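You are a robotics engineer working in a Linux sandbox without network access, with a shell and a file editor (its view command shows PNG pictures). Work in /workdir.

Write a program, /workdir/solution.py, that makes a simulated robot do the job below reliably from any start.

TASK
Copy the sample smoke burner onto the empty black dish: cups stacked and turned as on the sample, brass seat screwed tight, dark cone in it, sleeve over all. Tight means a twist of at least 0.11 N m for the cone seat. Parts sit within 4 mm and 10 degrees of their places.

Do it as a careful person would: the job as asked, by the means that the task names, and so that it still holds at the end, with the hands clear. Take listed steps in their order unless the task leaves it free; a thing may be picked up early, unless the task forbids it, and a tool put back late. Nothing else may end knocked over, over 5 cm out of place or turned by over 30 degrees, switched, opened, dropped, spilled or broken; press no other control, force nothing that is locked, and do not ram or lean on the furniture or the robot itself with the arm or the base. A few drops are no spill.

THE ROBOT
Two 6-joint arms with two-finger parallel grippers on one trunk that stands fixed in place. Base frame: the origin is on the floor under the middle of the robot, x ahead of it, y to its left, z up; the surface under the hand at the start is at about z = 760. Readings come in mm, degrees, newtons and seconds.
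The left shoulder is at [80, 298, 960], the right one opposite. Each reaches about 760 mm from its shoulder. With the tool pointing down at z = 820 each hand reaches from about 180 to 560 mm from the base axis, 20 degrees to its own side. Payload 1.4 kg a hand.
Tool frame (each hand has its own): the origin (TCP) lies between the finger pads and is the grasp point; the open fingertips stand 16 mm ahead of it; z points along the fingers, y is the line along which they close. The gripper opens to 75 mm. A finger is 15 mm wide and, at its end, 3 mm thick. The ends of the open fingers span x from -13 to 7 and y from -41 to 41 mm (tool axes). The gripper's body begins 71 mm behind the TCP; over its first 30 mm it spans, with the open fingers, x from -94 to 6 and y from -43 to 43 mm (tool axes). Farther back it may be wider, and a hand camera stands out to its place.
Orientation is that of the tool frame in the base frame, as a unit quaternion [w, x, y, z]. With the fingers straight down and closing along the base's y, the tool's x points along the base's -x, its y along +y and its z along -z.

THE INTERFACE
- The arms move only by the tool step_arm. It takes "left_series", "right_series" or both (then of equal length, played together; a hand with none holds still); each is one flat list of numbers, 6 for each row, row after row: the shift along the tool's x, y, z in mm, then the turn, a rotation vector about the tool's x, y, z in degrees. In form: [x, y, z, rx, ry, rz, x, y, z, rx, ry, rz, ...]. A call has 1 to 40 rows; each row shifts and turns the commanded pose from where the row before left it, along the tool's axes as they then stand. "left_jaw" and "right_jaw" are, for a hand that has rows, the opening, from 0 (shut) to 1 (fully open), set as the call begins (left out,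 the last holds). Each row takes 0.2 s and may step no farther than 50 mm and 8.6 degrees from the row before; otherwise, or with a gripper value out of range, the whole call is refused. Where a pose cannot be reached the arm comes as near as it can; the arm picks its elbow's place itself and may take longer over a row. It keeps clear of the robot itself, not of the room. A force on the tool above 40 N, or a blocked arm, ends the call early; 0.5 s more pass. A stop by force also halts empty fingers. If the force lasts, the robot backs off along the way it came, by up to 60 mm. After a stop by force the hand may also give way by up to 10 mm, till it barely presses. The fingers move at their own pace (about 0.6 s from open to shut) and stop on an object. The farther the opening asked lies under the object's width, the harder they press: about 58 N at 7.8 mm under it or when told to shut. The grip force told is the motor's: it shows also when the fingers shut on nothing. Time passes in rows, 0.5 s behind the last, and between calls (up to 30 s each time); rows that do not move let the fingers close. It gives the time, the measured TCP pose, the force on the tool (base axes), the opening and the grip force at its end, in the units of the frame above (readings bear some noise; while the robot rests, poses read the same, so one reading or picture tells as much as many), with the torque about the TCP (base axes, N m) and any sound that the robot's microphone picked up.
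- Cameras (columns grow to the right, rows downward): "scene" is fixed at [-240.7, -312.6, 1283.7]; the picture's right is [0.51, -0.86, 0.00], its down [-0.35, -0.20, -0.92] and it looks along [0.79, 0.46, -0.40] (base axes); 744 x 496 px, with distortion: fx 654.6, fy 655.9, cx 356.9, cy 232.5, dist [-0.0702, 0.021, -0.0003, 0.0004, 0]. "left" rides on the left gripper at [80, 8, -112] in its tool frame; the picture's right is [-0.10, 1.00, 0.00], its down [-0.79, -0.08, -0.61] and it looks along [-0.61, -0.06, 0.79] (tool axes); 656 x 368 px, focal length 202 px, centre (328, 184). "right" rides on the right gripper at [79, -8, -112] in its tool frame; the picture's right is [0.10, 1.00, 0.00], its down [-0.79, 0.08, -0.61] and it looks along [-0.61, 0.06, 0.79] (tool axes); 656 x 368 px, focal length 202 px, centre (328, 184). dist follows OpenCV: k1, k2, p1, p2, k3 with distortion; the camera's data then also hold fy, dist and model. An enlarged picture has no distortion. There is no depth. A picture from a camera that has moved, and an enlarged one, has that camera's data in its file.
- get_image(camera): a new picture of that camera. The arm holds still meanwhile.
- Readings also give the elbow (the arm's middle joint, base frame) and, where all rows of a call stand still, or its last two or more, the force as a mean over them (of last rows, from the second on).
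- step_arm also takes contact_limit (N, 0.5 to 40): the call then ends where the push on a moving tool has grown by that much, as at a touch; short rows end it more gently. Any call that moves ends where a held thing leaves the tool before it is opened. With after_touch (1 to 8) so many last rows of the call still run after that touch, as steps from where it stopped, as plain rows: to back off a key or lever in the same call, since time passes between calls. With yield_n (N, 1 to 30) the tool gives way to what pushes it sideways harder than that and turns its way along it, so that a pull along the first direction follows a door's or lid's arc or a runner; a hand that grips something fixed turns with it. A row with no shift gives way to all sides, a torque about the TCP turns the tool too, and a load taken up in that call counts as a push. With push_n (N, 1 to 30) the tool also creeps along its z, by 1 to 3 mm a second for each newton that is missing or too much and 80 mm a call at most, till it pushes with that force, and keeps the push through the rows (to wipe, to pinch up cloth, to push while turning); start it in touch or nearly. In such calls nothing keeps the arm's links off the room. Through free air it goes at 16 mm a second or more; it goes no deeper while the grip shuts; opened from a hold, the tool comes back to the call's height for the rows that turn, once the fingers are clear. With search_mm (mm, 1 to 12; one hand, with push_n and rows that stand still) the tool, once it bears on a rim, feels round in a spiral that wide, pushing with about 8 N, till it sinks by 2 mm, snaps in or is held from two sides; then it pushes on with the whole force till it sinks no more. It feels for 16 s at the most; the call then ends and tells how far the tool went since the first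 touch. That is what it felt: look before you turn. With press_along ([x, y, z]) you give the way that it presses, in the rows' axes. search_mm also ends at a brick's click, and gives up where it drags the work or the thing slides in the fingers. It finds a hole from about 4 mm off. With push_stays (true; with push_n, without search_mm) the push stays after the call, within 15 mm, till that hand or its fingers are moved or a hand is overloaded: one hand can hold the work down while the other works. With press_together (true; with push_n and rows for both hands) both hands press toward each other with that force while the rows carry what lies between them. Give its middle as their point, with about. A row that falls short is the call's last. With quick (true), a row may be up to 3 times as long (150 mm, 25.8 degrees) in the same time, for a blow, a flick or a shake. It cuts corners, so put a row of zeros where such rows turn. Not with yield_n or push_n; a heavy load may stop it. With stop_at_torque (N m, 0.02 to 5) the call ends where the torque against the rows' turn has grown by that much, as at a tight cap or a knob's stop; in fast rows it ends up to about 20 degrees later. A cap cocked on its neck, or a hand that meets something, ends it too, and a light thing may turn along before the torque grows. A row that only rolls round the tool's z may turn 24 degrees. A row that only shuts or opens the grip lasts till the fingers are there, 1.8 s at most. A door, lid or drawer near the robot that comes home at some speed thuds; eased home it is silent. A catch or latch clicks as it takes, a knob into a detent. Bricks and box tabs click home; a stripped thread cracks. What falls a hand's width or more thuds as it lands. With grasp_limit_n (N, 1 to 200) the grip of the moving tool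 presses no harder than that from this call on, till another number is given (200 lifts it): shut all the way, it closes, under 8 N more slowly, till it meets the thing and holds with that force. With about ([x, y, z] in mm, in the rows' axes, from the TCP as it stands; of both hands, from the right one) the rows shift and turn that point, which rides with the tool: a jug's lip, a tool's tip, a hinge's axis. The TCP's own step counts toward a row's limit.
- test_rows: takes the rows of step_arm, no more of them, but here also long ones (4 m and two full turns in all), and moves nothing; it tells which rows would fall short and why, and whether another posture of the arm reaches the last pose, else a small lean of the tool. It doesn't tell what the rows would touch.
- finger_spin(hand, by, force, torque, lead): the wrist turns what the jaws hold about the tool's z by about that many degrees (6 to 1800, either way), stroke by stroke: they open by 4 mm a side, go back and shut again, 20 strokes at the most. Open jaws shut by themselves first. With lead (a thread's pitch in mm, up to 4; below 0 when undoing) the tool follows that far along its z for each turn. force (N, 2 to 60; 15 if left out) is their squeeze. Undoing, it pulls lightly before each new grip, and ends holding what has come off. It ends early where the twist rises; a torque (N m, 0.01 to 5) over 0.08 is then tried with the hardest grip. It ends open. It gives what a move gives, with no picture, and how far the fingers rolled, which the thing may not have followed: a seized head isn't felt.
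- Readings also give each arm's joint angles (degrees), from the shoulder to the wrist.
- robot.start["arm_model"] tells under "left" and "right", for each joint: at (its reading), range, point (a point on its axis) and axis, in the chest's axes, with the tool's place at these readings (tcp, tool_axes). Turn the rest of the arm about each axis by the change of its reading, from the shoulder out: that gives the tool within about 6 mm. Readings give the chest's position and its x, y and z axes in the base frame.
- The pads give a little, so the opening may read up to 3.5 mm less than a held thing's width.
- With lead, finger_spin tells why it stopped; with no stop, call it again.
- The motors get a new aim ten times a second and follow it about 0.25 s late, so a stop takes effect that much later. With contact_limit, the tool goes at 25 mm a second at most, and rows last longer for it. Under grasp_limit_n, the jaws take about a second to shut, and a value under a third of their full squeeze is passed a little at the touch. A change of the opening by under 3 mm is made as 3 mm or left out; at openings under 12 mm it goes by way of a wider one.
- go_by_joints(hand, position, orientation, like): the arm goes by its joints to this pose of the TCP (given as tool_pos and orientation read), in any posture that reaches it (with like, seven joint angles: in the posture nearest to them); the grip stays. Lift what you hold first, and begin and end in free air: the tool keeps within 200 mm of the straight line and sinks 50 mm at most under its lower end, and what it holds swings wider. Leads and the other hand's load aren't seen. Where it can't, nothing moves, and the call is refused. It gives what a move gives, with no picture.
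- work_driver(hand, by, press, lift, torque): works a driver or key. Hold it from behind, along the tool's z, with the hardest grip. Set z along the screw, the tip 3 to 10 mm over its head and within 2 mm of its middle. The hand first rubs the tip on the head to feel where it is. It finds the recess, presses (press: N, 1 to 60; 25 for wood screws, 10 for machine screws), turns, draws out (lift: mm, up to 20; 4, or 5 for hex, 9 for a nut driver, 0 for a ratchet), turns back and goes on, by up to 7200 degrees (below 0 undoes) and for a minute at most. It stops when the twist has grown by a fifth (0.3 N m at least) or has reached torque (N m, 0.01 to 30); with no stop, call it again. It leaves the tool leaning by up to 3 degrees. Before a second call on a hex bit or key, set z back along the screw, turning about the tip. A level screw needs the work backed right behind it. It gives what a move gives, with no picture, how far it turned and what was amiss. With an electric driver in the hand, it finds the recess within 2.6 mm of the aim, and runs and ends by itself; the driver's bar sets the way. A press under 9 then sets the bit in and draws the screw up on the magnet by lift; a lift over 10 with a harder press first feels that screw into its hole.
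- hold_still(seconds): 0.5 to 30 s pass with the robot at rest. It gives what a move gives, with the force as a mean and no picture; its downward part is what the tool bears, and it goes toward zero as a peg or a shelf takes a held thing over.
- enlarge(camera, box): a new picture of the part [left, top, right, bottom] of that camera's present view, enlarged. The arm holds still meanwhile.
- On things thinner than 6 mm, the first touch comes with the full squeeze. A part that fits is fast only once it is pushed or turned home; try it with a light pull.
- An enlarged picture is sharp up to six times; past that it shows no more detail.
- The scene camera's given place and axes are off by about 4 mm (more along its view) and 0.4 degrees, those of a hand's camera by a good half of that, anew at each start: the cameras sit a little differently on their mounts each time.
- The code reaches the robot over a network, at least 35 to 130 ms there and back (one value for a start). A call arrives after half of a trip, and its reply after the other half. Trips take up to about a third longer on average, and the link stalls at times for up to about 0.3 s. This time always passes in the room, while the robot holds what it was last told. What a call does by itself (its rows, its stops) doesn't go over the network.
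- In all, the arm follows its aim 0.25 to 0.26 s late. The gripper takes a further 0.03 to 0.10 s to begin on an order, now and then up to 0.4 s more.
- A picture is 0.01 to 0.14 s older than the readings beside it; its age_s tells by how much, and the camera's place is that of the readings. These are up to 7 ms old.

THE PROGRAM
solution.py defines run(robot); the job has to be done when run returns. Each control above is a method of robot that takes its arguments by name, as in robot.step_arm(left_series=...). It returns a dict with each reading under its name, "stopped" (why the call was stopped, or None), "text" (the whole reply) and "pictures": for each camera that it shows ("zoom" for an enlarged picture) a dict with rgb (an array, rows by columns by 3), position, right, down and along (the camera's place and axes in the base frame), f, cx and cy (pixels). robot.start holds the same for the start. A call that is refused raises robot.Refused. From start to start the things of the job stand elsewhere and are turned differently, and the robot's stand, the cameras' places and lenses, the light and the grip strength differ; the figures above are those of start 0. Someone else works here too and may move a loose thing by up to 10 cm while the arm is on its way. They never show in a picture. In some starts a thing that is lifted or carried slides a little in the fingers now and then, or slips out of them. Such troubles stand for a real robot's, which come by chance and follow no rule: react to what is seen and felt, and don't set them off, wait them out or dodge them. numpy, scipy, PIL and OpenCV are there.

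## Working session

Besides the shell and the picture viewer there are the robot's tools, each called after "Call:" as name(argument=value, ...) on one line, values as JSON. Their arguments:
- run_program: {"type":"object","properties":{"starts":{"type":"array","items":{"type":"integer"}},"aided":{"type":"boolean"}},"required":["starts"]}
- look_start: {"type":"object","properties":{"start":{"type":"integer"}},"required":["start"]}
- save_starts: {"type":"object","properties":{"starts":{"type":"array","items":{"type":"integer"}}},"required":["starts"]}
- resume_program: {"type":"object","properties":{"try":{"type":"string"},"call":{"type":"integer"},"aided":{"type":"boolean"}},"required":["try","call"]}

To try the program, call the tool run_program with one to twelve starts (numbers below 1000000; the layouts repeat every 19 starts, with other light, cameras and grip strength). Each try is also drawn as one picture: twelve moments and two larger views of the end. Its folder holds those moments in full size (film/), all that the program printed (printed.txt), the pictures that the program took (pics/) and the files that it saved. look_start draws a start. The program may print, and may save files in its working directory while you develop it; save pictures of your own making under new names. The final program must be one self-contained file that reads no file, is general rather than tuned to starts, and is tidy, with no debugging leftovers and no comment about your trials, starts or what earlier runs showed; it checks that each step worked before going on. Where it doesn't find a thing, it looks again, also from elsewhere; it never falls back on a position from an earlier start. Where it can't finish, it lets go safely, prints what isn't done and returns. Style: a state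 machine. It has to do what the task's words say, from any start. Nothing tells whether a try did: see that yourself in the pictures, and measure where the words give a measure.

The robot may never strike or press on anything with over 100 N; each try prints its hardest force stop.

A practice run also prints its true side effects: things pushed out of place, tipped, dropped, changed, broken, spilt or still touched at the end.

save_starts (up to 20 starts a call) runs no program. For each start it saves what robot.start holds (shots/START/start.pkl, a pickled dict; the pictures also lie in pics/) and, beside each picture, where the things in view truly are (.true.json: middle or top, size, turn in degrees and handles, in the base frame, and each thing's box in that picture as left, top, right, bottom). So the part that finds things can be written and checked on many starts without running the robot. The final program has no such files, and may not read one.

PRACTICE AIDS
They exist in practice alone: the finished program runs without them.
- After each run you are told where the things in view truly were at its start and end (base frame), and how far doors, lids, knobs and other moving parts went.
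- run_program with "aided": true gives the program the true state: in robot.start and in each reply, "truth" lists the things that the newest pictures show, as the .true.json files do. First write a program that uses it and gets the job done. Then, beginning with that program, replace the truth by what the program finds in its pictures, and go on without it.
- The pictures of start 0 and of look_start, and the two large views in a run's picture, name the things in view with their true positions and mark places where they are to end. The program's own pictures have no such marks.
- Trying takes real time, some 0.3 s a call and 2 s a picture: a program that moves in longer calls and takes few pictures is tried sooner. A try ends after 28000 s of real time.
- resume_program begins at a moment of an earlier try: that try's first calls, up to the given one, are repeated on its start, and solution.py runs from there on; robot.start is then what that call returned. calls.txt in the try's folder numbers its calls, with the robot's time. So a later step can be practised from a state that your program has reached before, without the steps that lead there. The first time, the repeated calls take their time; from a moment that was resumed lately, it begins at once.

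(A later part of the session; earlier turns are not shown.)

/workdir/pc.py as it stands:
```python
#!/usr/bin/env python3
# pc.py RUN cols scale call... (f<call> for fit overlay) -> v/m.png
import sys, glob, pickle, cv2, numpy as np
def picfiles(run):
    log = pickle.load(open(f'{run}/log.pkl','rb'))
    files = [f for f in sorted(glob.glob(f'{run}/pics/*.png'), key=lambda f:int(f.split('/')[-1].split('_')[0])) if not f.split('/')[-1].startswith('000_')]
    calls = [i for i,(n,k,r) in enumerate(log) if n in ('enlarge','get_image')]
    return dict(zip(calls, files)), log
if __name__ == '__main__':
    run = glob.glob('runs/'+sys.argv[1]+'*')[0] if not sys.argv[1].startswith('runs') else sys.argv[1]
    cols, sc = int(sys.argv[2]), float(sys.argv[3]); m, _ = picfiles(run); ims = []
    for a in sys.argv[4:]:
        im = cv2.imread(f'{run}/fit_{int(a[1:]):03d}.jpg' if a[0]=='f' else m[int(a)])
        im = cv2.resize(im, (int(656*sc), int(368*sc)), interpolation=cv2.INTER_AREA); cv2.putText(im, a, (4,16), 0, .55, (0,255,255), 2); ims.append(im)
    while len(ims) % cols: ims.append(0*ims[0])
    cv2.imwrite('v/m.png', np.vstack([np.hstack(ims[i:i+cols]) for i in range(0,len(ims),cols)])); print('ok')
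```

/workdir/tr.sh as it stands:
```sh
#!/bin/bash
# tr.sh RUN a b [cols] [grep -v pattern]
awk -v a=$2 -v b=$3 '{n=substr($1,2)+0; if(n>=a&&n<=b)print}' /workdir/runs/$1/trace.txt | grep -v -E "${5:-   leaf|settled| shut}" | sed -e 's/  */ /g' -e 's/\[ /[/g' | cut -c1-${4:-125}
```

Call:
run_program(starts=[4,5,6,7,8,9,10,11,12,13,14,15])

```text
start 4: the program ran to its end; ended at 701 s after 940 calls; force stops 0; side effects: none; picture: runs/016_start4/film.png
truly, at the start (base frame, mm): burner dish middle [500.0, -2.0, 809.0], turned -90.0 degrees; large leaf cup middle [383.0, -143.0, 772.0], turned -47.0 degrees; medium leaf cup middle [365.0, 167.0, 772.0], turned 12.0 degrees; small leaf cup middle [383.0, 31.0, 772.0], turned -39.0 degrees; backflow cone middle [362.0, 91.0, 776.0], turned -145.0 degrees; wind sleeve middle [503.0, -186.0, 830.0], turned 88.0 degrees; cone seat middle [381.0, -37.0, 769.0], turned -105.0 degrees; sample burner middle [508.0, 170.0, 846.0], turned -89.0 degrees
truly, at the end (base frame, mm): burner dish middle [500.0, -2.0, 809.0], turned -90.0 degrees; large leaf cup middle [500.0, -21.0, 790.0], turned -90.0 degrees; medium leaf cup middle [483.0, -1.0, 814.0], turned 180.0 degrees; small leaf cup middle [500.0, 13.0, 838.0], turned 90.0 degrees; backflow cone middle [362.0, 91.0, 776.0], turned -145.0 degrees; wind sleeve middle [503.0, -186.0, 830.0], turned 88.0 degrees; cone seat middle [529.0, 31.0, 777.0], turned 116.0 degrees; sample burner middle [508.0, 170.0, 846.0], turned -89.0 degrees; incense cone middle [629.0, -256.0, 783.0], turned -150.0 degrees
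truly, parts that move: ink pad lid turns from 0 (shut) to 170 (open) degrees: -0 at the start, -0 to -0 on the way, -0 at the end
#258 start_seat: the seat does not go onto the stud
#280 screw: the seat is not seen on the post
#297 check_part: the seat is not on the dish
#423 search: cannot find the seat
#552 search: cannot find the seat
#681 search: cannot find the seat
#810 search: cannot find the seat
#937 search: cannot find the seat
#940 not done: the sleeve is not in its place; the seat is not in its place; the cone is not in its place; the seat

start 5: the program ran to its end; ended at 331 s after 301 calls; force stops 0; side effects: none; picture: runs/016_start5/film.png
truly, at the start (base frame, mm): burner dish middle [540.0, -118.0, 809.0], turned -95.0 degrees; large leaf cup middle [421.0, -187.0, 772.0], turned -178.0 degrees; medium leaf cup middle [417.0, 67.0, 772.0], turned -41.0 degrees; small leaf cup middle [419.0, -95.0, 772.0], turned 168.0 degrees; backflow cone middle [437.0, -21.0, 776.0], turned 143.0 degrees; wind sleeve middle [547.0, -306.0, 830.0], turned 81.0 degrees; cone seat middle [432.0, -265.0, 769.0], turned -153.0 degrees; incense cone middle [684.0, -298.0, 783.0], turned -30.0 degrees; incense cone middle [682.0, -318.0, 783.0], turned -70.0 degrees; sample burner middle [555.0, 65.0, 846.0], turned -79.0 degrees; incense cone middle [680.0, -337.0, 783.0], turned -110.0 degrees
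truly, at the end (base frame, mm): burner dish middle [540.0, -118.0, 809.0], turned -95.0 degrees; large leaf cup middle [539.0, -138.0, 790.0], turned -95.0 degrees; medium leaf cup middle [524.0, -116.0, 814.0], turned 173.0 degrees; small leaf cup middle [542.0, -104.0, 838.0], turned 85.0 degrees; backflow cone middle [437.0, -21.0, 776.0], turned 143.0 degrees; wind sleeve middle [547.0, -306.0, 830.0], turned 81.0 degrees; cone seat middle [573.0, -199.0, 769.0], turned -175.0 degrees
truly, parts that move: ink pad lid turns from 0 (shut) to 170 (open) degrees: -0 at the start, -0 to -0 on the way, -0 at the end
#121 fetch: the teal cup is not where it was
#252 screw: the seat is not seen on the post
#268 check_part: the seat is not on the dish
#278 look_closer: no hand can get at the seat
#283 look_closer: no hand can get at the seat
#288 look_closer: no hand can get at the seat
#293 look_closer: no hand can get at the seat
#298 look_closer: no hand can get at the seat
#301 not done: the sleeve is not in its place; the seat is not in its place; the cone is not in its place; the seat

start 6: the program ran to its end; ended at 743 s after 537 calls; force stops 0; side effects: none; picture: runs/016_start6/film.png
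truly, at the start (base frame, mm): burner dish middle [428.0, -79.0, 809.0], turned -88.0 degrees; large leaf cup middle [303.0, -76.0, 772.0], turned -114.0 degrees; medium leaf cup middle [294.0, 95.0, 772.0], turned -137.0 degrees; small leaf cup middle [280.0, -169.0, 772.0], turned 78.0 degrees; backflow cone middle [264.0, -2.0, 776.0], turned 80.0 degrees; wind sleeve middle [401.0, -252.0, 830.0], turned -28.0 degrees; cone seat middle [314.0, 2.0, 769.0], turned -116.0 degrees; sample burner middle [418.0, 108.0, 846.0], turned -93.0 degrees; reject bowl middle [605.0, -100.0, 794.0], turned 90.0 degrees; broken cone middle [599.0, -91.0, 781.0], turned 140.0 degrees; broken cone middle [609.0, -110.0, 779.0], turned 90.0 degrees; incense cone middle [584.0, -248.0, 783.0], turned -30.0 degrees; ink pad lid middle [666.0, 135.0, 778.0], turned to -0.0 degrees (shut 0.0, open 170.0); incense cone middle [582.0, -268.0, 783.0], turned -70.0 degrees; ink pad middle [666.0, 135.0, 768.0], turned 90.0 degrees; tub lid middle [610.0, -280.0, 817.0], turned 85.0 degrees
truly, at the end (base frame, mm): burner dish middle [431.0, -79.0, 809.0], turned -89.0 degrees; large leaf cup middle [432.0, -99.0, 790.0], turned -89.0 degrees; medium leaf cup middle [415.0, -79.0, 814.0], turned -180.0 degrees; small leaf cup middle [432.0, -65.0, 838.0], turned 90.0 degrees; backflow cone middle [432.0, -78.0, 880.0], turned 32.0 degrees; wind sleeve middle [430.0, -79.0, 838.0], turned 3.0 degrees; cone seat middle [431.0, -79.0, 859.0], turned -115.0 degrees; incense cone middle [579.0, -306.0, 783.0], turned -150.0 degrees; sample burner middle [418.0, 108.0, 846.0], turned -93.0 degrees; incense cone middle [580.0, -287.0, 783.0], turned -110.0 degrees; tub lid middle [610.0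, -280.0, 817.0], turned 85.0 degrees; incense cone middle [582.0, -268.0, 783.0], turned -70.0 degrees; incense cone middle [584.0, -248.0, 783.0], turned -30.0 degrees; packed tub middle [610.0, -280.0, 789.0], turned 85.0 degrees; incense cone middle [601.0, -269.0, 783.0], turned 130.0 degrees; incense cone middle [603.0, -250.0, 783.0], turned 170.0 degrees
truly, parts that move: ink pad lid turns from 0 (shut) to 170 (open) degrees: -0 at the start, -0 to -0 on the way, -0 at the end
#441 twist on the seat (N m): 0.05 0.10 0.10 0.11 0.18 0.20
#537 the burner is built

start 7: the program ran to its end; ended at 9261 s after 2513 calls; force stops 0; side effects: none; picture: runs/016_start7/film.png
truly, at the start (base frame, mm): burner dish middle [436.0, -39.0, 809.0], turned -92.0 degrees; large leaf cup middle [321.0, -56.0, 772.0], turned -84.0 degrees; medium leaf cup middle [340.0, 145.0, 772.0], turned -177.0 degrees; small leaf cup middle [316.0, 21.0, 772.0], turned -90.0 degrees; backflow cone middle [266.0, 66.0, 776.0], turned -125.0 degrees; wind sleeve middle [423.0, -214.0, 830.0], turned -58.0 degrees; cone seat middle [329.0, 79.0, 769.0], turned 90.0 degrees; sample burner middle [494.0, 167.0, 846.0], turned -92.0 degrees; incense cone middle [579.0, -256.0, 783.0], turned -150.0 degrees; incense cone middle [632.0, -482.0, 782.0], turned 30.0 degrees; incense cone middle [635.0, -503.0, 778.0], turned -112.0 degrees; incense cone middle [580.0, -237.0, 783.0], turned -110.0 degrees; incense cone middle [598.0, -258.0, 783.0], turned 50.0 degrees; incense cone middle [639.0, -523.0, 776.0], turned 80.0 degrees; tub lid middle [610.0, -230.0, 817.0], turned 85.0 degrees; incense cone middle [650.0, -484.0, 782.0], turned -28.0 degrees
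truly, at the end (base frame, mm): burner dish middle [436.0, -39.0, 809.0], turned -92.0 degrees; large leaf cup middle [435.0, -59.0, 790.0], turned -92.0 degrees; medium leaf cup middle [419.0, -38.0, 814.0], turned 178.0 degrees; small leaf cup middle [436.0, -25.0, 838.0], turned 88.0 degrees; backflow cone middle [266.0, 66.0, 776.0], turned -125.0 degrees; wind sleeve middle [418.0, -288.0, 830.0], turned 11.0 degrees; cone seat middle [436.0, -39.0, 865.0], turned 21.0 degrees; broken cone middle [599.0, -41.0, 781.0], turned 140.0 degrees; reject bowl middle [605.0, -50.0, 794.0], turned 90.0 degrees; broken cone middle [609.0, -60.0, 779.0], turned 90.0 degrees; sample burner middle [494.0, 167.0, 846.0], turned -92.0 degrees; incense cone middle [584.0, -198.0, 783.0], turned -30.0 degrees; incense cone middle [582.0, -218.0, 783.0], turned -70.0 degrees; incense cone middle [603.0, -200.0, 783.0], turned 170.0 degrees; incense cone middle [601.0, -219.0, 783.0], turned 130.0 degrees; tub lid middle [610.0, -230.0, 817.0], turned 85.0 degrees
truly, parts that move: ink pad lid turns from 0 (shut) to 170 (open) degrees: -0 at the start, -0 to -0 on the way, -0 at the end
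#2434 start_seat: cannot see how the seat is held
#2472 start_seat: the seat does not go onto the stud
#2503 screw: the left arm has no clear way
#2505 screw: the left arm has no clear way
#2507 screw: the left arm has no clear way
#2509 screw: the left arm has no clear way
#2511 screw: the left arm has no clear way
#2513 not done: the sleeve is not in its place; the cone is not in its place; the seat is not tight

start 8: the program ran to its end; ended at 820 s after 557 calls; force stops 0; side effects: none; picture: runs/016_start8/film.png
truly, at the start (base frame, mm): burner dish middle [442.0, -2.0, 809.0], turned -88.0 degrees; large leaf cup middle [303.0, -61.0, 772.0], turned 44.0 degrees; medium leaf cup middle [331.0, 117.0, 772.0], turned -12.0 degrees; small leaf cup middle [306.0, 42.0, 772.0], turned -79.0 degrees; backflow cone middle [363.0, 170.0, 776.0], turned -10.0 degrees; wind sleeve middle [450.0, -157.0, 830.0], turned 87.0 degrees; cone seat middle [323.0, -157.0, 769.0], turned -1.0 degrees; sample burner middle [472.0, 164.0, 846.0], turned -86.0 degrees; incense cone middle [584.0, -198.0, 783.0], turned -30.0 degrees; incense cone middle [582.0, -218.0, 783.0], turned -70.0 degrees; reject bowl middle [605.0, -50.0, 794.0], turned 90.0 degrees; broken cone middle [599.0, -41.0, 781.0], turned 140.0 degrees; incense cone middle [580.0, -237.0, 783.0], turned -110.0 degrees; tub lid middle [610.0, -230.0, 817.0], turned 85.0 degrees; broken cone middle [609.0, -60.0, 779.0], turned 90.0 degrees; incense cone middle [578.0, -256.0, 783.0], turned -150.0 degrees
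truly, at the end (base frame, mm): burner dish middle [443.0, -2.0, 809.0], turned -89.0 degrees; large leaf cup middle [444.0, -22.0, 790.0], turned -89.0 degrees; medium leaf cup middle [426.0, -2.0, 814.0], turned 180.0 degrees; small leaf cup middle [443.0, 11.0, 838.0], turned 90.0 degrees; backflow cone middle [443.0, -3.0, 880.0], turned -17.0 degrees; wind sleeve middle [442.0, -3.0, 838.0], turned 135.0 degrees; cone seat middle [443.0, -2.0, 859.0], turned -22.0 degrees; sample burner middle [472.0, 164.0, 846.0], turned -86.0 degrees; incense cone middle [578.0, -256.0, 783.0], turned -150.0 degrees; incense cone middle [580.0, -237.0, 783.0], turned -110.0 degrees; tub lid middle [610.0, -230.0, 817.0], turned 85.0 degrees; incense cone middle [598.0, -258.0, 783.0], turned 50.0 degrees; incense cone middle [582.0, -218.0, 783.0], turned -70.0 degrees; incense cone middle [599.0, -239.0, 783.0], turned 90.0 degrees; incense cone middle [584.0, -198.0, 783.0], turned -30.0 degrees; packed tub middle [610.0, -230.0, 789.0], turned 85.0 degrees
truly, parts that move: ink pad lid turns from 0 (shut) to 170 (open) degrees: -0 at the start, -0 to -0 on the way, -0 at the end
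#457 twist on the seat (N m): 0.03 0.07 0.10 0.14 0.14 0.18 0.12 0.17 0.17
#557 the burner is built

start 9: the program ran to its end; ended at 702 s after 518 calls; force stops 0; side effects: none; picture: runs/016_start9/film.png
truly, at the start (base frame, mm): burner dish middle [381.0, 112.0, 809.0], turned -92.0 degrees; large leaf cup middle [252.0, 54.0, 772.0], turned 8.0 degrees; medium leaf cup middle [271.0, 296.0, 772.0], turned -118.0 degrees; small leaf cup middle [271.0, 206.0, 772.0], turned 65.0 degrees; backflow cone middle [203.0, 187.0, 776.0], turned -42.0 degrees; wind sleeve middle [379.0, -117.0, 830.0], turned -2.0 degrees; cone seat middle [287.0, -7.0, 769.0], turned -15.0 degrees; incense cone middle [528.0, -156.0, 783.0], turned -150.0 degrees; incense cone middle [582.0, -383.0, 782.0], turned 30.0 degrees; incense cone middle [548.0, -158.0, 783.0], turned 50.0 degrees; incense cone middle [530.0, -137.0, 783.0], turned -110.0 degrees; incense cone middle [584.0, -403.0, 778.0], turned -112.0 degrees; incense cone middle [600.0, -384.0, 782.0], turned -28.0 degrees; tub lid middle [560.0, -130.0, 817.0], turned 85.0 degrees; incense cone middle [567.0, -160.0, 783.0], turned -110.0 degrees; incense cone middle [549.0, -139.0, 783.0], turned 90.0 degrees
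truly, at the end (base frame, mm): burner dish middle [382.0, 112.0, 809.0], turned -94.0 degrees; large leaf cup middle [381.0, 92.0, 790.0], turned -95.0 degrees; medium leaf cup middle [365.0, 114.0, 814.0], turned 175.0 degrees; small leaf cup middle [383.0, 126.0, 838.0], turned 85.0 degrees; backflow cone middle [203.0, 187.0, 776.0], turned -42.0 degrees; wind sleeve middle [379.0, -117.0, 830.0], turned -2.0 degrees; cone seat middle [382.0, 112.0, 859.0], turned 28.0 degrees; sample burner middle [447.0, 271.0, 846.0], turned -95.0 degrees; incense cone middle [582.0, -383.0, 782.0], turned 30.0 degrees; incense cone middle [584.0, -403.0, 778.0], turned -112.0 degrees; incense cone middle [589.0, -423.0, 776.0], turned 80.0 degrees; incense cone middle [589.0, -444.0, 778.0], turned -111.0 degrees; incense cone middle [600.0, -384.0, 782.0], turned -28.0 degrees; incense cone middle [604.0, -402.0, 781.0], turned 45.0 degrees; incense cone middle [594.0, -464.0, 776.0], turned -44.0 degrees; incense cone middle [528.0, -156.0, 783.0], turned -150.0 degrees
truly, parts that move: ink pad lid turns from 0 (shut) to 170 (open) degrees: -0 at the start, -0 to -0 on the way, -0 at the end
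#250 start_seat: the seat does not go onto the stud
#496 twist on the seat (N m): 0.08 0.14 0.13 0.12 0.15 0.15 0.22 0.23
#503 look_closer: no hand can get at the cone
#506 look_closer: no hand can get at the cone
#509 look_closer: no hand can get at the cone
#512 look_closer: no hand can get at the cone
#515 look_closer: no hand can get at the cone
#518 not done: the sleeve is not in its place; the cone is not in its place

start 10: the program ran to its end; ended at 902 s after 625 calls; force stops 0; side effects: none; picture: runs/016_start10/film.png
truly, at the start (base frame, mm): burner dish middle [400.0, -2.0, 809.0], turned -90.0 degrees; large leaf cup middle [275.0, -142.0, 772.0], turned 131.0 degrees; medium leaf cup middle [251.0, 167.0, 772.0], turned 69.0 degrees; small leaf cup middle [210.0, -47.0, 772.0], turned 153.0 degrees; backflow cone middle [436.0, -136.0, 776.0], turned 75.0 degrees; wind sleeve middle [413.0, -240.0, 830.0], turned 10.0 degrees; cone seat middle [350.0, -120.0, 769.0], turned 141.0 degrees; sample burner middle [433.0, 174.0, 846.0], turned -92.0 degrees; broken cone middle [549.0, -41.0, 781.0], turned 140.0 degrees; reject bowl middle [555.0, -50.0, 794.0], turned 90.0 degrees; incense cone middle [582.0, -482.0, 782.0], turned 30.0 degrees; incense cone middle [585.0, -503.0, 778.0], turned -112.0 degrees; broken cone middle [559.0, -60.0, 779.0], turned 90.0 degrees; incense cone middle [589.0, -523.0, 776.0], turned 80.0 degrees; incense cone middle [589.0, -544.0, 778.0], turned -111.0 degrees; incense cone middle [600.0, -484.0, 782.0], turned -28.0 degrees
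truly, at the end (base frame, mm): burner dish middle [402.0, -2.0, 809.0], turned -91.0 degrees; large leaf cup middle [401.0, -22.0, 790.0], turned -92.0 degrees; medium leaf cup middle [385.0, -1.0, 814.0], turned 178.0 degrees; small leaf cup middle [402.0, 12.0, 838.0], turned 88.0 degrees; backflow cone middle [403.0, -2.0, 880.0], turned -136.0 degrees; wind sleeve middle [401.0, -2.0, 838.0], turned 54.0 degrees; cone seat middle [402.0, -2.0, 859.0], turned 170.0 degrees; sample burner middle [433.0, 174.0, 846.0], turned -92.0 degrees; incense cone middle [529.0, -256.0, 783.0], turned -150.0 degrees; incense cone middle [530.0, -237.0, 783.0], turned -110.0 degrees; tub lid middle [560.0, -230.0, 817.0], turned 85.0 degrees; incense cone middle [548.0, -258.0, 783.0], turned 50.0 degrees; incense cone middle [532.0, -218.0, 783.0], turned -70.0 degrees; incense cone middle [550.0, -239.0, 783.0], turned 90.0 degrees; incense cone middle [534.0, -198.0, 783.0], turned -30.0 degrees; incense cone middle [567.0, -260.0, 783.0], turned -110.0 degrees
truly, parts that move: ink pad lid turns from 0 (shut) to 170 (open) degrees: -0 at the start, -0 to -0 on the way, -0 at the end
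#123 stack_cup: the green cup does not slide down the post
#480 twist on the seat (N m): 0.09 0.15 0.19 0.15 0.19 0.16
#515 set_cone: the cone is not seen over the seat
#538 set_cone: the cone is not seen over the seat
#625 the burner is built

start 11: the program ran to its end; ended at 929 s after 681 calls; force stops 0; side effects: none; picture: runs/016_start11/film.png
truly, at the start (base frame, mm): burner dish middle [394.0, 34.0, 809.0], turned -92.0 degrees; large leaf cup middle [240.0, -68.0, 772.0], turned -7.0 degrees; medium leaf cup middle [262.0, 246.0, 772.0], turned -94.0 degrees; small leaf cup middle [254.0, 117.0, 772.0], turned -167.0 degrees; backflow cone middle [321.0, 166.0, 776.0], turned -33.0 degrees; wind sleeve middle [390.0, -123.0, 830.0], turned -12.0 degrees; cone seat middle [283.0, -149.0, 769.0], turned -47.0 degrees; sample burner middle [456.0, 209.0, 846.0], turned -79.0 degrees; incense cone middle [582.0, -433.0, 782.0], turned 30.0 degrees; ink pad lid middle [616.0, 235.0, 778.0], turned to -0.0 degrees (shut 0.0, open 170.0); incense cone middle [584.0, -453.0, 778.0], turned -112.0 degrees; ink pad middle [616.0, 235.0, 768.0], turned 90.0 degrees; incense cone middle [589.0, -473.0, 776.0], turned 80.0 degrees; incense cone middle [589.0, -494.0, 778.0], turned -111.0 degrees; incense cone middle [600.0, -434.0, 782.0], turned -28.0 degrees; incense cone middle [604.0, -452.0, 781.0], turned 45.0 degrees
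truly, at the end (base frame, mm): burner dish middle [395.0, 34.0, 809.0], turned -92.0 degrees; large leaf cup middle [395.0, 14.0, 790.0], turned -92.0 degrees; medium leaf cup middle [378.0, 34.0, 814.0], turned 178.0 degrees; small leaf cup middle [396.0, 47.0, 838.0], turned 87.0 degrees; backflow cone middle [395.0, 34.0, 880.0], turned -37.0 degrees; wind sleeve middle [394.0, 33.0, 838.0], turned 35.0 degrees; cone seat middle [395.0, 34.0, 859.0], turned 59.0 degrees; sample burner middle [456.0, 209.0, 846.0], turned -79.0 degrees; incense cone middle [528.0, -206.0, 783.0], turned -150.0 degrees; incense cone middle [582.0, -433.0, 782.0], turned 30.0 degrees; incense cone middle [530.0, -187.0, 783.0], turned -110.0 degrees; incense cone middle [584.0, -453.0, 778.0], turned -112.0 degrees; tub lid middle [560.0, -180.0, 817.0], turned 85.0 degrees; incense cone middle [548.0, -208.0, 783.0], turned 50.0 degrees; incense cone middle [600.0, -434.0, 782.0], turned -28.0 degrees; incense cone middle [589.0, -473.0, 776.0], turned 80.0 degrees
truly, parts that move: ink pad lid turns from 0 (shut) to 170 (open) degrees: -0 at the start, -0 to -0 on the way, -0 at the end
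#447 twist on the seat (N m): 0.06 0.08 0.11 0.13 0.21 0.13 0.18 0.20
#506 set_cone: the cone is not seen over the seat
#513 set_cone: cannot see how the cone is held
#578 set_cone: the cone is not seen over the seat
#600 set_cone: the cone does not go into the seat
#681 the burner is built

start 12: the program ran to its end; ended at 210 s after 195 calls; force stops 0; side effects: none; picture: runs/016_start12/film.png
truly, at the start (base frame, mm): burner dish middle [449.0, 1.0, 809.0], turned -89.0 degrees; large leaf cup middle [318.0, -121.0, 772.0], turned 10.0 degrees; medium leaf cup middle [293.0, 143.0, 772.0], turned -68.0 degrees; small leaf cup middle [301.0, 20.0, 772.0], turned -124.0 degrees; backflow cone middle [329.0, -50.0, 776.0], turned -132.0 degrees; wind sleeve middle [446.0, -167.0, 830.0], turned 98.0 degrees; cone seat middle [310.0, -231.0, 769.0], turned -168.0 degrees; sample burner middle [485.0, 157.0, 846.0], turned -89.0 degrees; incense cone middle [584.0, -198.0, 783.0], turned -30.0 degrees; incense cone middle [582.0, -218.0, 783.0], turned -70.0 degrees; tub lid middle [610.0, -230.0, 817.0], turned 85.0 degrees; incense cone middle [580.0, -237.0, 783.0], turned -110.0 degrees; incense cone middle [579.0, -256.0, 783.0], turned -150.0 degrees; incense cone middle [603.0, -200.0, 783.0], turned 170.0 degrees; reject bowl middle [605.0, -50.0, 794.0], turned 90.0 degrees; incense cone middle [601.0, -219.0, 783.0], turned 130.0 degrees
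truly, at the end (base frame, mm): burner dish middle [449.0, 2.0, 809.0], turned -90.0 degrees; large leaf cup middle [449.0, -18.0, 790.0], turned -90.0 degrees; medium leaf cup middle [445.0, -24.0, 801.0], turned -166.0 degrees; small leaf cup middle [301.0, 20.0, 772.0], turned -124.0 degrees; backflow cone middle [329.0, -50.0, 776.0], turned -132.0 degrees; wind sleeve middle [446.0, -167.0, 830.0], turned 98.0 degrees; cone seat middle [310.0, -231.0, 769.0], turned -168.0 degrees; broken cone middle [599.0, -41.0, 781.0], turned 140.0 degrees; reject bowl middle [605.0, -50.0, 794.0], turned 90.0 degrees; sample burner middle [485.0, 157.0, 846.0], turned -89.0 degrees; broken cone middle [609.0, -60.0, 779.0], turned 90.0 degrees; incense cone middle [584.0, -198.0, 783.0], turned -30.0 degrees; incense cone middle [603.0, -200.0, 783.0], turned 170.0 degrees; incense cone middle [582.0, -218.0, 783.0], turned -70.0 degrees; incense cone middle [622.0, -202.0, 783.0], turned 10.0 degrees; incense cone middle [601.0, -219.0, 783.0], turned 130.0 degrees
truly, parts that move: ink pad lid turns from 0 (shut) to 170 (open) degrees: -0 at the start, -0 to -0 on the way, -0 at the end
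#173 stack_cup: the dish is not where it was
#175 search: the left arm has no clear way
#177 search: the left arm has no clear way
#179 search: the left arm has no clear way
#181 search: the left arm has no clear way
#183 search: the left arm has no clear way
#195 not done: the sleeve is not in its place; the teal cup is not in its place; the pink cup is not in its place;

start 13: the program ran to its end; ended at 879 s after 653 calls; force stops 0; side effects: none; picture: runs/016_start13/film.png
truly, at the start (base frame, mm): burner dish middle [450.0, 48.0, 809.0], turned -90.0 degrees; large leaf cup middle [305.0, -5.0, 772.0], turned -168.0 degrees; medium leaf cup middle [315.0, 190.0, 772.0], turned -144.0 degrees; small leaf cup middle [413.0, -269.0, 772.0], turned -92.0 degrees; backflow cone middle [307.0, 77.0, 776.0], turned 31.0 degrees; wind sleeve middle [454.0, -113.0, 830.0], turned 93.0 degrees; cone seat middle [308.0, -134.0, 769.0], turned -9.0 degrees; sample burner middle [475.0, 201.0, 846.0], turned -88.0 degrees; broken cone middle [599.0, 9.0, 781.0], turned 140.0 degrees; incense cone middle [632.0, -432.0, 782.0], turned 30.0 degrees; reject bowl middle [605.0, 0.0, 794.0], turned 90.0 degrees; incense cone middle [635.0, -453.0, 778.0], turned -112.0 degrees; incense cone middle [639.0, -473.0, 776.0], turned 80.0 degrees; incense cone middle [639.0, -494.0, 778.0], turned -111.0 degrees; incense cone middle [650.0, -434.0, 782.0], turned -28.0 degrees; incense cone middle [579.0, -206.0, 783.0], turned -150.0 degrees
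truly, at the end (base frame, mm): burner dish middle [451.0, 50.0, 809.0], turned -91.0 degrees; large leaf cup middle [451.0, 30.0, 790.0], turned -91.0 degrees; medium leaf cup middle [434.0, 51.0, 814.0], turned 177.0 degrees; small leaf cup middle [451.0, 64.0, 838.0], turned 89.0 degrees; backflow cone middle [451.0, 51.0, 880.0], turned 40.0 degrees; wind sleeve middle [450.0, 50.0, 838.0], turned 127.0 degrees; cone seat middle [451.0, 50.0, 859.0], turned 45.0 degrees; sample burner middle [475.0, 201.0, 846.0], turned -88.0 degrees; incense cone middle [579.0, -206.0, 783.0], turned -150.0 degrees; incense cone middle [580.0, -187.0, 783.0], turned -110.0 degrees; incense cone middle [632.0, -432.0, 782.0], turned 30.0 degrees; incense cone middle [598.0, -208.0, 783.0], turned 50.0 degrees; tub lid middle [610.0, -180.0, 817.0], turned 85.0 degrees; incense cone middle [635.0, -453.0, 778.0], turned -112.0 degrees; incense cone middle [582.0, -168.0, 783.0], turned -70.0 degrees; incense cone middle [600.0, -189.0, 783.0], turned 90.0 degrees
truly, parts that move: ink pad lid turns from 0 (shut) to 170 (open) degrees: -0 at the start, -0 to -0 on the way, -0 at the end
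#486 twist on the seat (N m): 0.04 0.13 0.17 0.17
#619 retake: the sleeve did not sit well
#653 the burner is built

start 14: the program ran to its end; ended at 776 s after 537 calls; force stops 0; side effects: none; picture: runs/016_start14/film.png
truly, at the start (base frame, mm): burner dish middle [378.0, -53.0, 809.0], turned -94.0 degrees; large leaf cup middle [245.0, 57.0, 772.0], turned -15.0 degrees; medium leaf cup middle [299.0, 142.0, 772.0], turned -109.0 degrees; small leaf cup middle [259.0, -21.0, 772.0], turned -41.0 degrees; backflow cone middle [388.0, -179.0, 776.0], turned -131.0 degrees; wind sleeve middle [408.0, -332.0, 830.0], turned -174.0 degrees; cone seat middle [259.0, -139.0, 769.0], turned 120.0 degrees; sample burner middle [420.0, 122.0, 846.0], turned -97.0 degrees; tub lid middle [560.0, -280.0, 817.0], turned 85.0 degrees; incense cone middle [534.0, -248.0, 783.0], turned -30.0 degrees; incense cone middle [532.0, -268.0, 783.0], turned -70.0 degrees; incense cone middle [530.0, -287.0, 783.0], turned -110.0 degrees; incense cone middle [528.0, -306.0, 783.0], turned -150.0 degrees; incense cone middle [553.0, -250.0, 783.0], turned 170.0 degrees; incense cone middle [551.0, -269.0, 783.0], turned 130.0 degrees; incense cone middle [549.0, -289.0, 783.0], turned 90.0 degrees
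truly, at the end (base frame, mm): burner dish middle [380.0, -52.0, 809.0], turned -94.0 degrees; large leaf cup middle [378.0, -72.0, 790.0], turned -94.0 degrees; medium leaf cup middle [363.0, -51.0, 814.0], turned 177.0 degrees; small leaf cup middle [381.0, -38.0, 838.0], turned 85.0 degrees; backflow cone middle [380.0, -51.0, 880.0], turned -106.0 degrees; wind sleeve middle [379.0, -53.0, 838.0], turned -136.0 degrees; cone seat middle [380.0, -52.0, 859.0], turned 115.0 degrees; sample burner middle [420.0, 122.0, 846.0], turned -97.0 degrees; incense cone middle [528.0, -306.0, 783.0], turned -150.0 degrees; incense cone middle [530.0, -287.0, 783.0], turned -110.0 degrees; tub lid middle [560.0, -280.0, 817.0], turned 85.0 degrees; incense cone middle [532.0, -268.0, 783.0], turned -70.0 degrees; incense cone middle [548.0, -308.0, 783.0], turned 50.0 degrees; incense cone middle [549.0, -289.0, 783.0], turned 90.0 degrees; incense cone middle [534.0, -248.0, 783.0], turned -30.0 degrees; packed tub middle [560.0, -280.0, 789.0], turned 85.0 degrees
truly, parts that move: ink pad lid turns from 0 (shut) to 170 (open) degrees: -0 at the start, -0 to -0 on the way, -0 at the end
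#432 twist on the seat (N m): 0.08 0.11 0.10 0.16 0.19
#537 the burner is built

start 15: the program ran to its end; ended at 972 s after 741 calls; force stops 0; side effects: none; picture: runs/016_start15/film.png
truly, at the start (base frame, mm): burner dish middle [485.0, -25.0, 809.0], turned -99.0 degrees; large leaf cup middle [346.0, -9.0, 772.0], turned 77.0 degrees; medium leaf cup middle [360.0, 206.0, 772.0], turned -133.0 degrees; small leaf cup middle [428.0, 131.0, 772.0], turned 30.0 degrees; backflow cone middle [354.0, -228.0, 776.0], turned 170.0 degrees; wind sleeve middle [484.0, -238.0, 830.0], turned -102.0 degrees; cone seat middle [347.0, -83.0, 769.0], turned -157.0 degrees; incense cone middle [632.0, -218.0, 783.0], turned -70.0 degrees; incense cone middle [634.0, -198.0, 783.0], turned -30.0 degrees; incense cone middle [630.0, -237.0, 783.0], turned -110.0 degrees; incense cone middle [629.0, -256.0, 783.0], turned -150.0 degrees; tub lid middle [660.0, -230.0, 817.0], turned 85.0 degrees; incense cone middle [651.0, -219.0, 783.0], turned 130.0 degrees; incense cone middle [653.0, -200.0, 783.0], turned 170.0 degrees; incense cone middle [650.0, -239.0, 783.0], turned 90.0 degrees; incense cone middle [648.0, -258.0, 783.0], turned 50.0 degrees
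truly, at the end (base frame, mm): burner dish middle [488.0, -25.0, 809.0], turned -102.0 degrees; large leaf cup middle [483.0, -45.0, 790.0], turned -103.0 degrees; medium leaf cup middle [471.0, -22.0, 814.0], turned 167.0 degrees; small leaf cup middle [491.0, -12.0, 838.0], turned 77.0 degrees; backflow cone middle [488.0, -25.0, 880.0], turned -152.0 degrees; wind sleeve middle [487.0, -26.0, 838.0], turned -68.0 degrees; cone seat middle [488.0, -25.0, 859.0], turned -143.0 degrees; sample burner middle [550.0, 168.0, 846.0], turned -98.0 degrees; incense cone middle [629.0, -256.0, 783.0], turned -150.0 degrees; incense cone middle [630.0, -237.0, 783.0], turned -110.0 degrees; tub lid middle [660.0, -230.0, 817.0], turned 85.0 degrees; incense cone middle [632.0, -218.0, 783.0], turned -70.0 degrees; incense cone middle [648.0, -258.0, 783.0], turned 50.0 degrees; incense cone middle [650.0, -239.0, 783.0], turned 90.0 degrees; incense cone middle [634.0, -198.0, 783.0], turned -30.0 degrees; packed tub middle [660.0, -230.0, 789.0], turned 85.0 degrees
truly, parts that move: ink pad lid turns from 0 (shut) to 170 (open) degrees: -0 at the start, -0 to -0 on the way, -0 at the end
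#478 twist on the seat (N m): 0.02 0.02 0.15 0.11 0.13 0.14 0.12 0.16 0.18 0.20
#532 set_cone: the cone is not seen over the seat
#578 set_cone: the cone is not seen over the seat
#614 set_cone: the cone is not seen over the seat
#668 fetch: the sleeve is not where it was
#741 the burner is built
```

```bash
cd /workdir; grep -E "==|grip|spot" runs/016_start7/trace.txt | sed -n '1,32p' | sed -e 's/  */ /g' | cut -c1-70 | paste - - | column -t -s$'\t'; echo; ./tr.sh 016_start4 232 297 135
```

```text
#234 r seat OK sup 0.84 n110 col 0.85 d [-1.4 1.3 1.0 0.0] at [378.4 -33.2 761.0] h 4 lean 0.2 
#236 r seat OK sup 0.86 n110 col 1.00 d [0.2 0.3 0.7 -0.0] at [378.5 -32.8 760.7] h 4 lean 0.6 
#241 r seat OK sup 0.84 n76 col 1.00 d [0.0 0.0 -0.0 -0.0] at [373.8 -36.2 777.1] h 4 lean 0.8 held
#241 == start_seat t 278
#243 r seat OK sup 0.83 n76 col 0.85 d [0.1 0.0 -0.3 -0.0] at [497.6 3.9 877.5] h 30 lean 0.5 held
#245 r dish OK sup 0.97 n140 col 0.00 d [-0.0 -1.1 -0.9 0.0] at [498.9 3.0 759.1] h 0 lean 0.6 
#245 miss@104 [-0.7 1.5 14.3 -0.3 0.3 -0.3]
#252 r seat OK sup 0.84 n76 col 0.90 d [-0.1 0.2 0.0 -0.0] at [498.9 2.4 865.2] h 30 lean 0.2 held
#254 r dish OK sup 0.98 n132 col 0.00 d [-0.2 0.1 -0.4 -0.0] at [498.7 3.1 759.6] h 0 lean 0.5 
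#254 miss@104 [-0.2 -0.7 1.7 0.1 0.2 -0.2]
#257 lower 2.5 [501.1 4.5 857.2] down 4.3
#258 r seat OK sup 0.85 n76 col 0.90 d [0.1 -0.0 -0.0 -0.0] at [501.2 4.5 857.2] h 30 lean 0.7 held
#258 >> start_seat: the seat does not go onto the stud
#258 == recover t 293
#261 == start_seat t 297
#263 r seat OK sup 0.86 n77 col 0.90 d [-0.1 -0.2 0.4 -0.0] at [497.3 -0.1 869.8] h 20 lean 1.1 held
#265 r dish OK sup 0.97 n137 col 0.04 d [-1.0 1.6 0.1 0.0] at [497.7 4.8 760.1] h 0 lean 0.5 
#265 miss@104 [-2.1 -4.2 5.9 -0.2 1.1 0.1]
#267 r seat OK sup 0.85 n77 col 0.90 d [0.0 -0.2 0.3 -0.0] at [497.8 4.7 864.8] h 20 lean 0.2 held
#269 r dish OK sup 0.98 n128 col 0.02 d [0.1 -0.1 0.1 0.0] at [498.1 4.7 760.1] h 0 lean 0.5 
#269 miss@104 [-0.2 -0.1 0.9 -0.2 -0.0 0.3]
#273 lower 2.1 [500.3 7.2 857.2] down 5.3
#274 r seat OK sup 0.83 n76 col 0.90 d [0.1 -0.3 -0.1 -0.0] at [500.4 7.0 857.0] h 20 lean 0.9 held
#276 !! ['heard: thud'] None
#276 == screw t 313 turned 80 idle []
#276 stroke right [36, np.float64(60.0), 80]
#278 r seat NO sup 0.24 n103 col 0.03 d [-0.2 -12.6 -3.5 0.0] at [498.1 -7.9 853.5] h 0 lean 0.2 
#279 r dish OK sup 0.99 n73 col 0.07 d [1.2 -2.3 -0.3 -0.0] at [499.5 2.4 759.7] h 0 lean 0.6 
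#280 r seat NO sup 0.24 n104 col 0.03 d [-1.3 -9.9 -3.3 -0.0] at [498.0 -7.5 853.4] h 0 lean 0.1 
#280 >> screw: the seat is not seen on the post
#280 == recover t 317
#282 == check_part t 320
#283 r dish OK sup 0.97 n79 col 0.08 d [-0.0 0.0 -0.2 -0.0] at [499.3 2.4 759.8] h 0 lean 0.5 
#284 r seat NO sup 0.30 n102 col 0.06 d [3.0 -3.7 -5.7 -0.0] at [502.2 -1.3 851.0] h 0 lean 1.8 
#284 inspect seat None
#287 l dish OK sup 0.99 n108 col 0.12 d [0.7 -0.2 0.2 0.0] at [499.9 2.2 760.2] h 0 lean 0.2 
#288 l dish OK sup 0.98 n110 col 0.12 d [0.0 -0.0 0.2 0.0] at [499.9 2.2 760.2] h 0 lean 0.2 
#289 l seat NO sup 0.15 n110 col 0.06 d [1.3 5.7 -1.4 0.0] at [501.1 7.8 855.7] h 0 lean 2.3 
#289 inspect seat None
#291 l dish OK sup 0.97 n98 col 0.14 d [0.2 0.7 0.6 0.0] at [500.1 2.8 760.6] h 0 lean 0.2 
#292 l dish OK sup 0.94 n98 col 0.16 d [0.2 0.1 0.3 0.0] at [500.2 2.8 760.3] h 0 lean 0.2 
#293 l seat NO sup 0.24 n111 col 0.06 d [-0.9 -6.0 -2.2 0.0] at [499.3 -3.4 855.1] h 0 lean 1.8 
#293 inspect seat None
#295 l dish OK sup 0.76 n112 col 0.14 d [0.4 0.4 1.1 0.0] at [500.6 3.1 761.1] h 0 lean 0.3 
#296 l dish OK sup 0.76 n114 col 0.14 d [0.0 -0.1 0.9 0.0] at [500.5 3.1 760.9] h 0 lean 0.3 
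#297 l seat NO sup 0.19 n111 col 0.09 d [6.3 5.4 -4.3 -0.0] at [506.6 8.5 853.5] h 0 lean 1.6 
#297 inspect seat None
#297 >> check_part: the seat is not on the dish
#297 == recover t 342bash: column: command not found
```

```bash
cd /workdir && ./tr.sh 016_start5 226 270 135; echo; ./tr.sh 016_start12 150 176 135
```

```text
#226 r dish OK sup 0.98 n111 col 0.16 d [0.9 -1.1 -0.3 -0.0] at [535.3 -123.9 759.7] h -6 lean 0.1 
#226 miss@104 [0.7 1.6 0.1 0.2 0.2 0.1]
#233 r seat OK sup 0.84 n77 col 0.90 d [0.1 0.2 -0.3 -0.0] at [535.9 -123.2 866.4] h 64 lean 0.3 held
#235 r dish OK sup 0.95 n127 col 0.15 d [0.3 -0.9 -0.3 0.0] at [535.4 -124.9 759.7] h -6 lean 0.1 
#235 miss@104 [1.8 0.4 2.7 -0.0 -0.2 -0.0]
#240 r seat OK sup 0.83 n77 col 0.90 d [-0.4 -0.2 -0.1 -0.0] at [535.6 -125.6 863.7] h 64 lean 0.2 held
#242 r dish OK sup 0.98 n119 col 0.15 d [-0.3 0.2 -0.3 -0.0] at [535.1 -124.7 759.7] h -6 lean 0.1 
#242 miss@104 [-0.6 -0.7 -0.5 0.0 0.2 0.1]
#245 lower 2.3 [537.6 -124.2 857.0] down 5.7
#246 r seat OK sup 0.82 n76 col 0.90 d [0.0 0.3 -0.2 -0.0] at [537.3 -124.1 856.8] h 64 lean 0.6 held
#248 == screw t 285 turned 100 idle []
#248 stroke right [28, np.float64(80.0), 120]
#250 r seat NO sup 0.30 n111 col 0.05 d [5.4 6.9 3.0 -0.0] at [541.2 -118.4 859.8] h -6 lean 0.1 
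#251 r dish OK sup 0.97 n78 col 0.12 d [0.2 -0.2 -0.9 -0.0] at [535.2 -124.9 759.1] h -6 lean 0.2 
#252 r seat NO sup 0.29 n111 col 0.10 d [5.5 7.4 3.1 -0.0] at [541.5 -118.1 859.4] h -6 lean 0.1 
#252 >> screw: the seat is not seen on the post
#252 == recover t 291
#254 == check_part t 294
#255 r dish OK sup 0.94 n79 col 0.12 d [-0.1 0.0 -0.9 -0.0] at [535.1 -124.9 759.1] h -6 lean 0.2 
#256 r seat NO sup 0.34 n109 col 0.13 d [5.1 2.4 5.9 0.0] at [540.4 -123.1 862.1] h -6 lean 2.4 
#256 inspect seat None
#258 r dish OK sup 0.98 n98 col 0.14 d [1.0 1.2 0.3 0.0] at [536.2 -123.8 760.3] h -6 lean 0.1 
#259 r dish OK sup 0.96 n98 col 0.13 d [-0.0 0.1 0.1 0.0] at [536.2 -123.6 760.1] h -6 lean 0.1 
#260 r seat NO sup 0.17 n110 col 0.06 d [-0.7 5.0 0.9 -0.0] at [536.1 -118.5 858.1] h -6 lean 2.6 
#260 inspect seat None
#262 r dish OK sup 0.97 n103 col 0.04 d [1.1 -1.6 -0.1 0.0] at [537.1 -125.3 759.9] h -6 lean 0.2 
#263 r dish OK sup 0.98 n102 col 0.01 d [0.1 -0.0 -0.1 -0.0] at [537.1 -125.2 759.9] h -6 lean 0.2 
#264 r seat NO sup 0.29 n111 col 0.02 d [-9.6 -1.5 -3.8 0.0] at [527.4 -125.7 853.2] h -6 lean 2.3 
#264 inspect seat None
#266 r dish OK sup 1.00 n98 col 0.13 d [-1.2 1.8 0.3 0.0] at [536.1 -123.3 760.3] h -6 lean 0.1 
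#267 r dish OK sup 0.98 n96 col 0.14 d [-0.1 -0.0 0.3 0.0] at [536.1 -123.3 760.3] h -6 lean 0.2 
#268 r seat NO sup 0.20 n111 col 0.06 d [-3.5 2.9 -4.3 -0.0] at [532.9 -120.0 853.1] h -6 lean 1.6 
#268 inspect seat None
#268 >> check_part: the seat is not on the dish
#268 == recover t 305
#270 == search t 308

#151 l teal cup NO sup 0.27 n82 col 0.75 d [6.4 -1.9 -1.8 -0.4] at [300.5 136.1 758.2] h -70 lean 0.2 
#152 l teal cup OK sup 0.95 n82 col 0.90 d [-11.9 -14.5 -0.2 -0.1] at [282.2 148.9 759.8] h -70 lean 0.9 
#152 == fetch t 155
#152 grip teal cup left tilt 20
#154 l teal cup OK sup 0.94 n82 col 0.70 d [0.7 -0.2 1.2 0.1] at [282.2 148.4 761.2] h -70 lean 1.7 
#157 l teal cup OK sup 0.94 n82 col 0.60 d [-1.4 -1.7 0.7 0.0] at [279.7 149.6 760.7] h -70 lean 2.2 
#167 l teal cup OK sup 0.96 n53 col 0.53 d [0.0 1.5 0.1 0.6] at [280.2 151.3 783.9] h -69 lean 2.9 held
#167 == stack_cup t 169
#169 l teal cup OK sup 1.00 n53 col 0.62 d [-0.5 0.8 -1.3 -1.5] at [457.2 -17.6 870.2] h 178 lean 0.7 held
#171 l dish NO sup 0.50 n184 col 0.67 d [-1.8 0.6 -4.7 0.5] at [455.2 -18.3 755.3] h -1 lean 1.3 
#173 l dish NO sup 0.52 n189 col 0.64 d [-2.2 1.3 -4.1 0.6] at [454.8 -17.5 755.9] h -1 lean 1.4 
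#173 >> stack_cup: the dish is not where it was
#173 == recover t 175
#175 == search t 178
#175 >> search: the left arm has no clear way
#175 == recover t 178
```

```bash
cd /workdir && cat t9.py; grep -E "==|grip|spot" runs/016_start7/trace.txt | sed -n '1,30p' | sed -e 's/  */ /g' | cut -c1-60 | paste - - ; python3 pc.py 016_start12 2 0.7 f169 f171 
```

```text
from lib import *
import sys
L=pickle.load(open('runs/%s/log.pkl'%sys.argv[1],'rb')); h=sys.argv[4] if len(sys.argv)>4 else 'left'
for i in range(int(sys.argv[2]),min(len(L),int(sys.argv[3]))):
    n,k,r=L[i]
    if n!='step_arm': print(i,n); continue
    if h+'_series' not in k: print(i,'other'); continue
    T=rd(r,h); rows=np.reshape(k[h+'_series'],(-1,6)); M=np.eye(4)
    for row in rows: M=M@from_step(row)
    print(i,len(rows),{a:b for a,b in k.items() if 'series' not in a and 'along' not in a},'cmd',(T[:3,:3]@M[:3,3]).round(1),'pos',T[:3,3],'yaw %.1f'%heading(T@FINGERS_DOWN),'F',r[h+'_ft_force'],'gap',r[h+'_finger_gap'],r['clock'],[x for x in r if ' ' in x and 'joint' not in x and 'chest' not in x])
#0 == begin t 0	#2 == survey t 2
#58 == read_sample t 44	#68 == read_dish t 58
#75 == fetch t 72	#75 grip green cup left tilt 20
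#79 == fetch t 86	#79 grip green cup right tilt 20
#83 == fetch t 100	#83 grip green cup left tilt 20
#87 == fetch t 114	#87 grip green cup right tilt 20
#91 == fetch t 128	#91 grip green cup left tilt 20
#95 == fetch t 141	#95 grip green cup right tilt 20
#99 == fetch t 155	#99 grip green cup left tilt 20
#103 == fetch t 169	#103 grip green cup right tilt 20
#107 == fetch t 182	#107 grip green cup left tilt 20
#111 == fetch t 196	#111 grip green cup right tilt 20
#115 == fetch t 210	#115 grip green cup left tilt 20
#119 == fetch t 223	#119 grip green cup right tilt 20
#123 == fetch t 237	#123 grip green cup left tilt 20
ok
```

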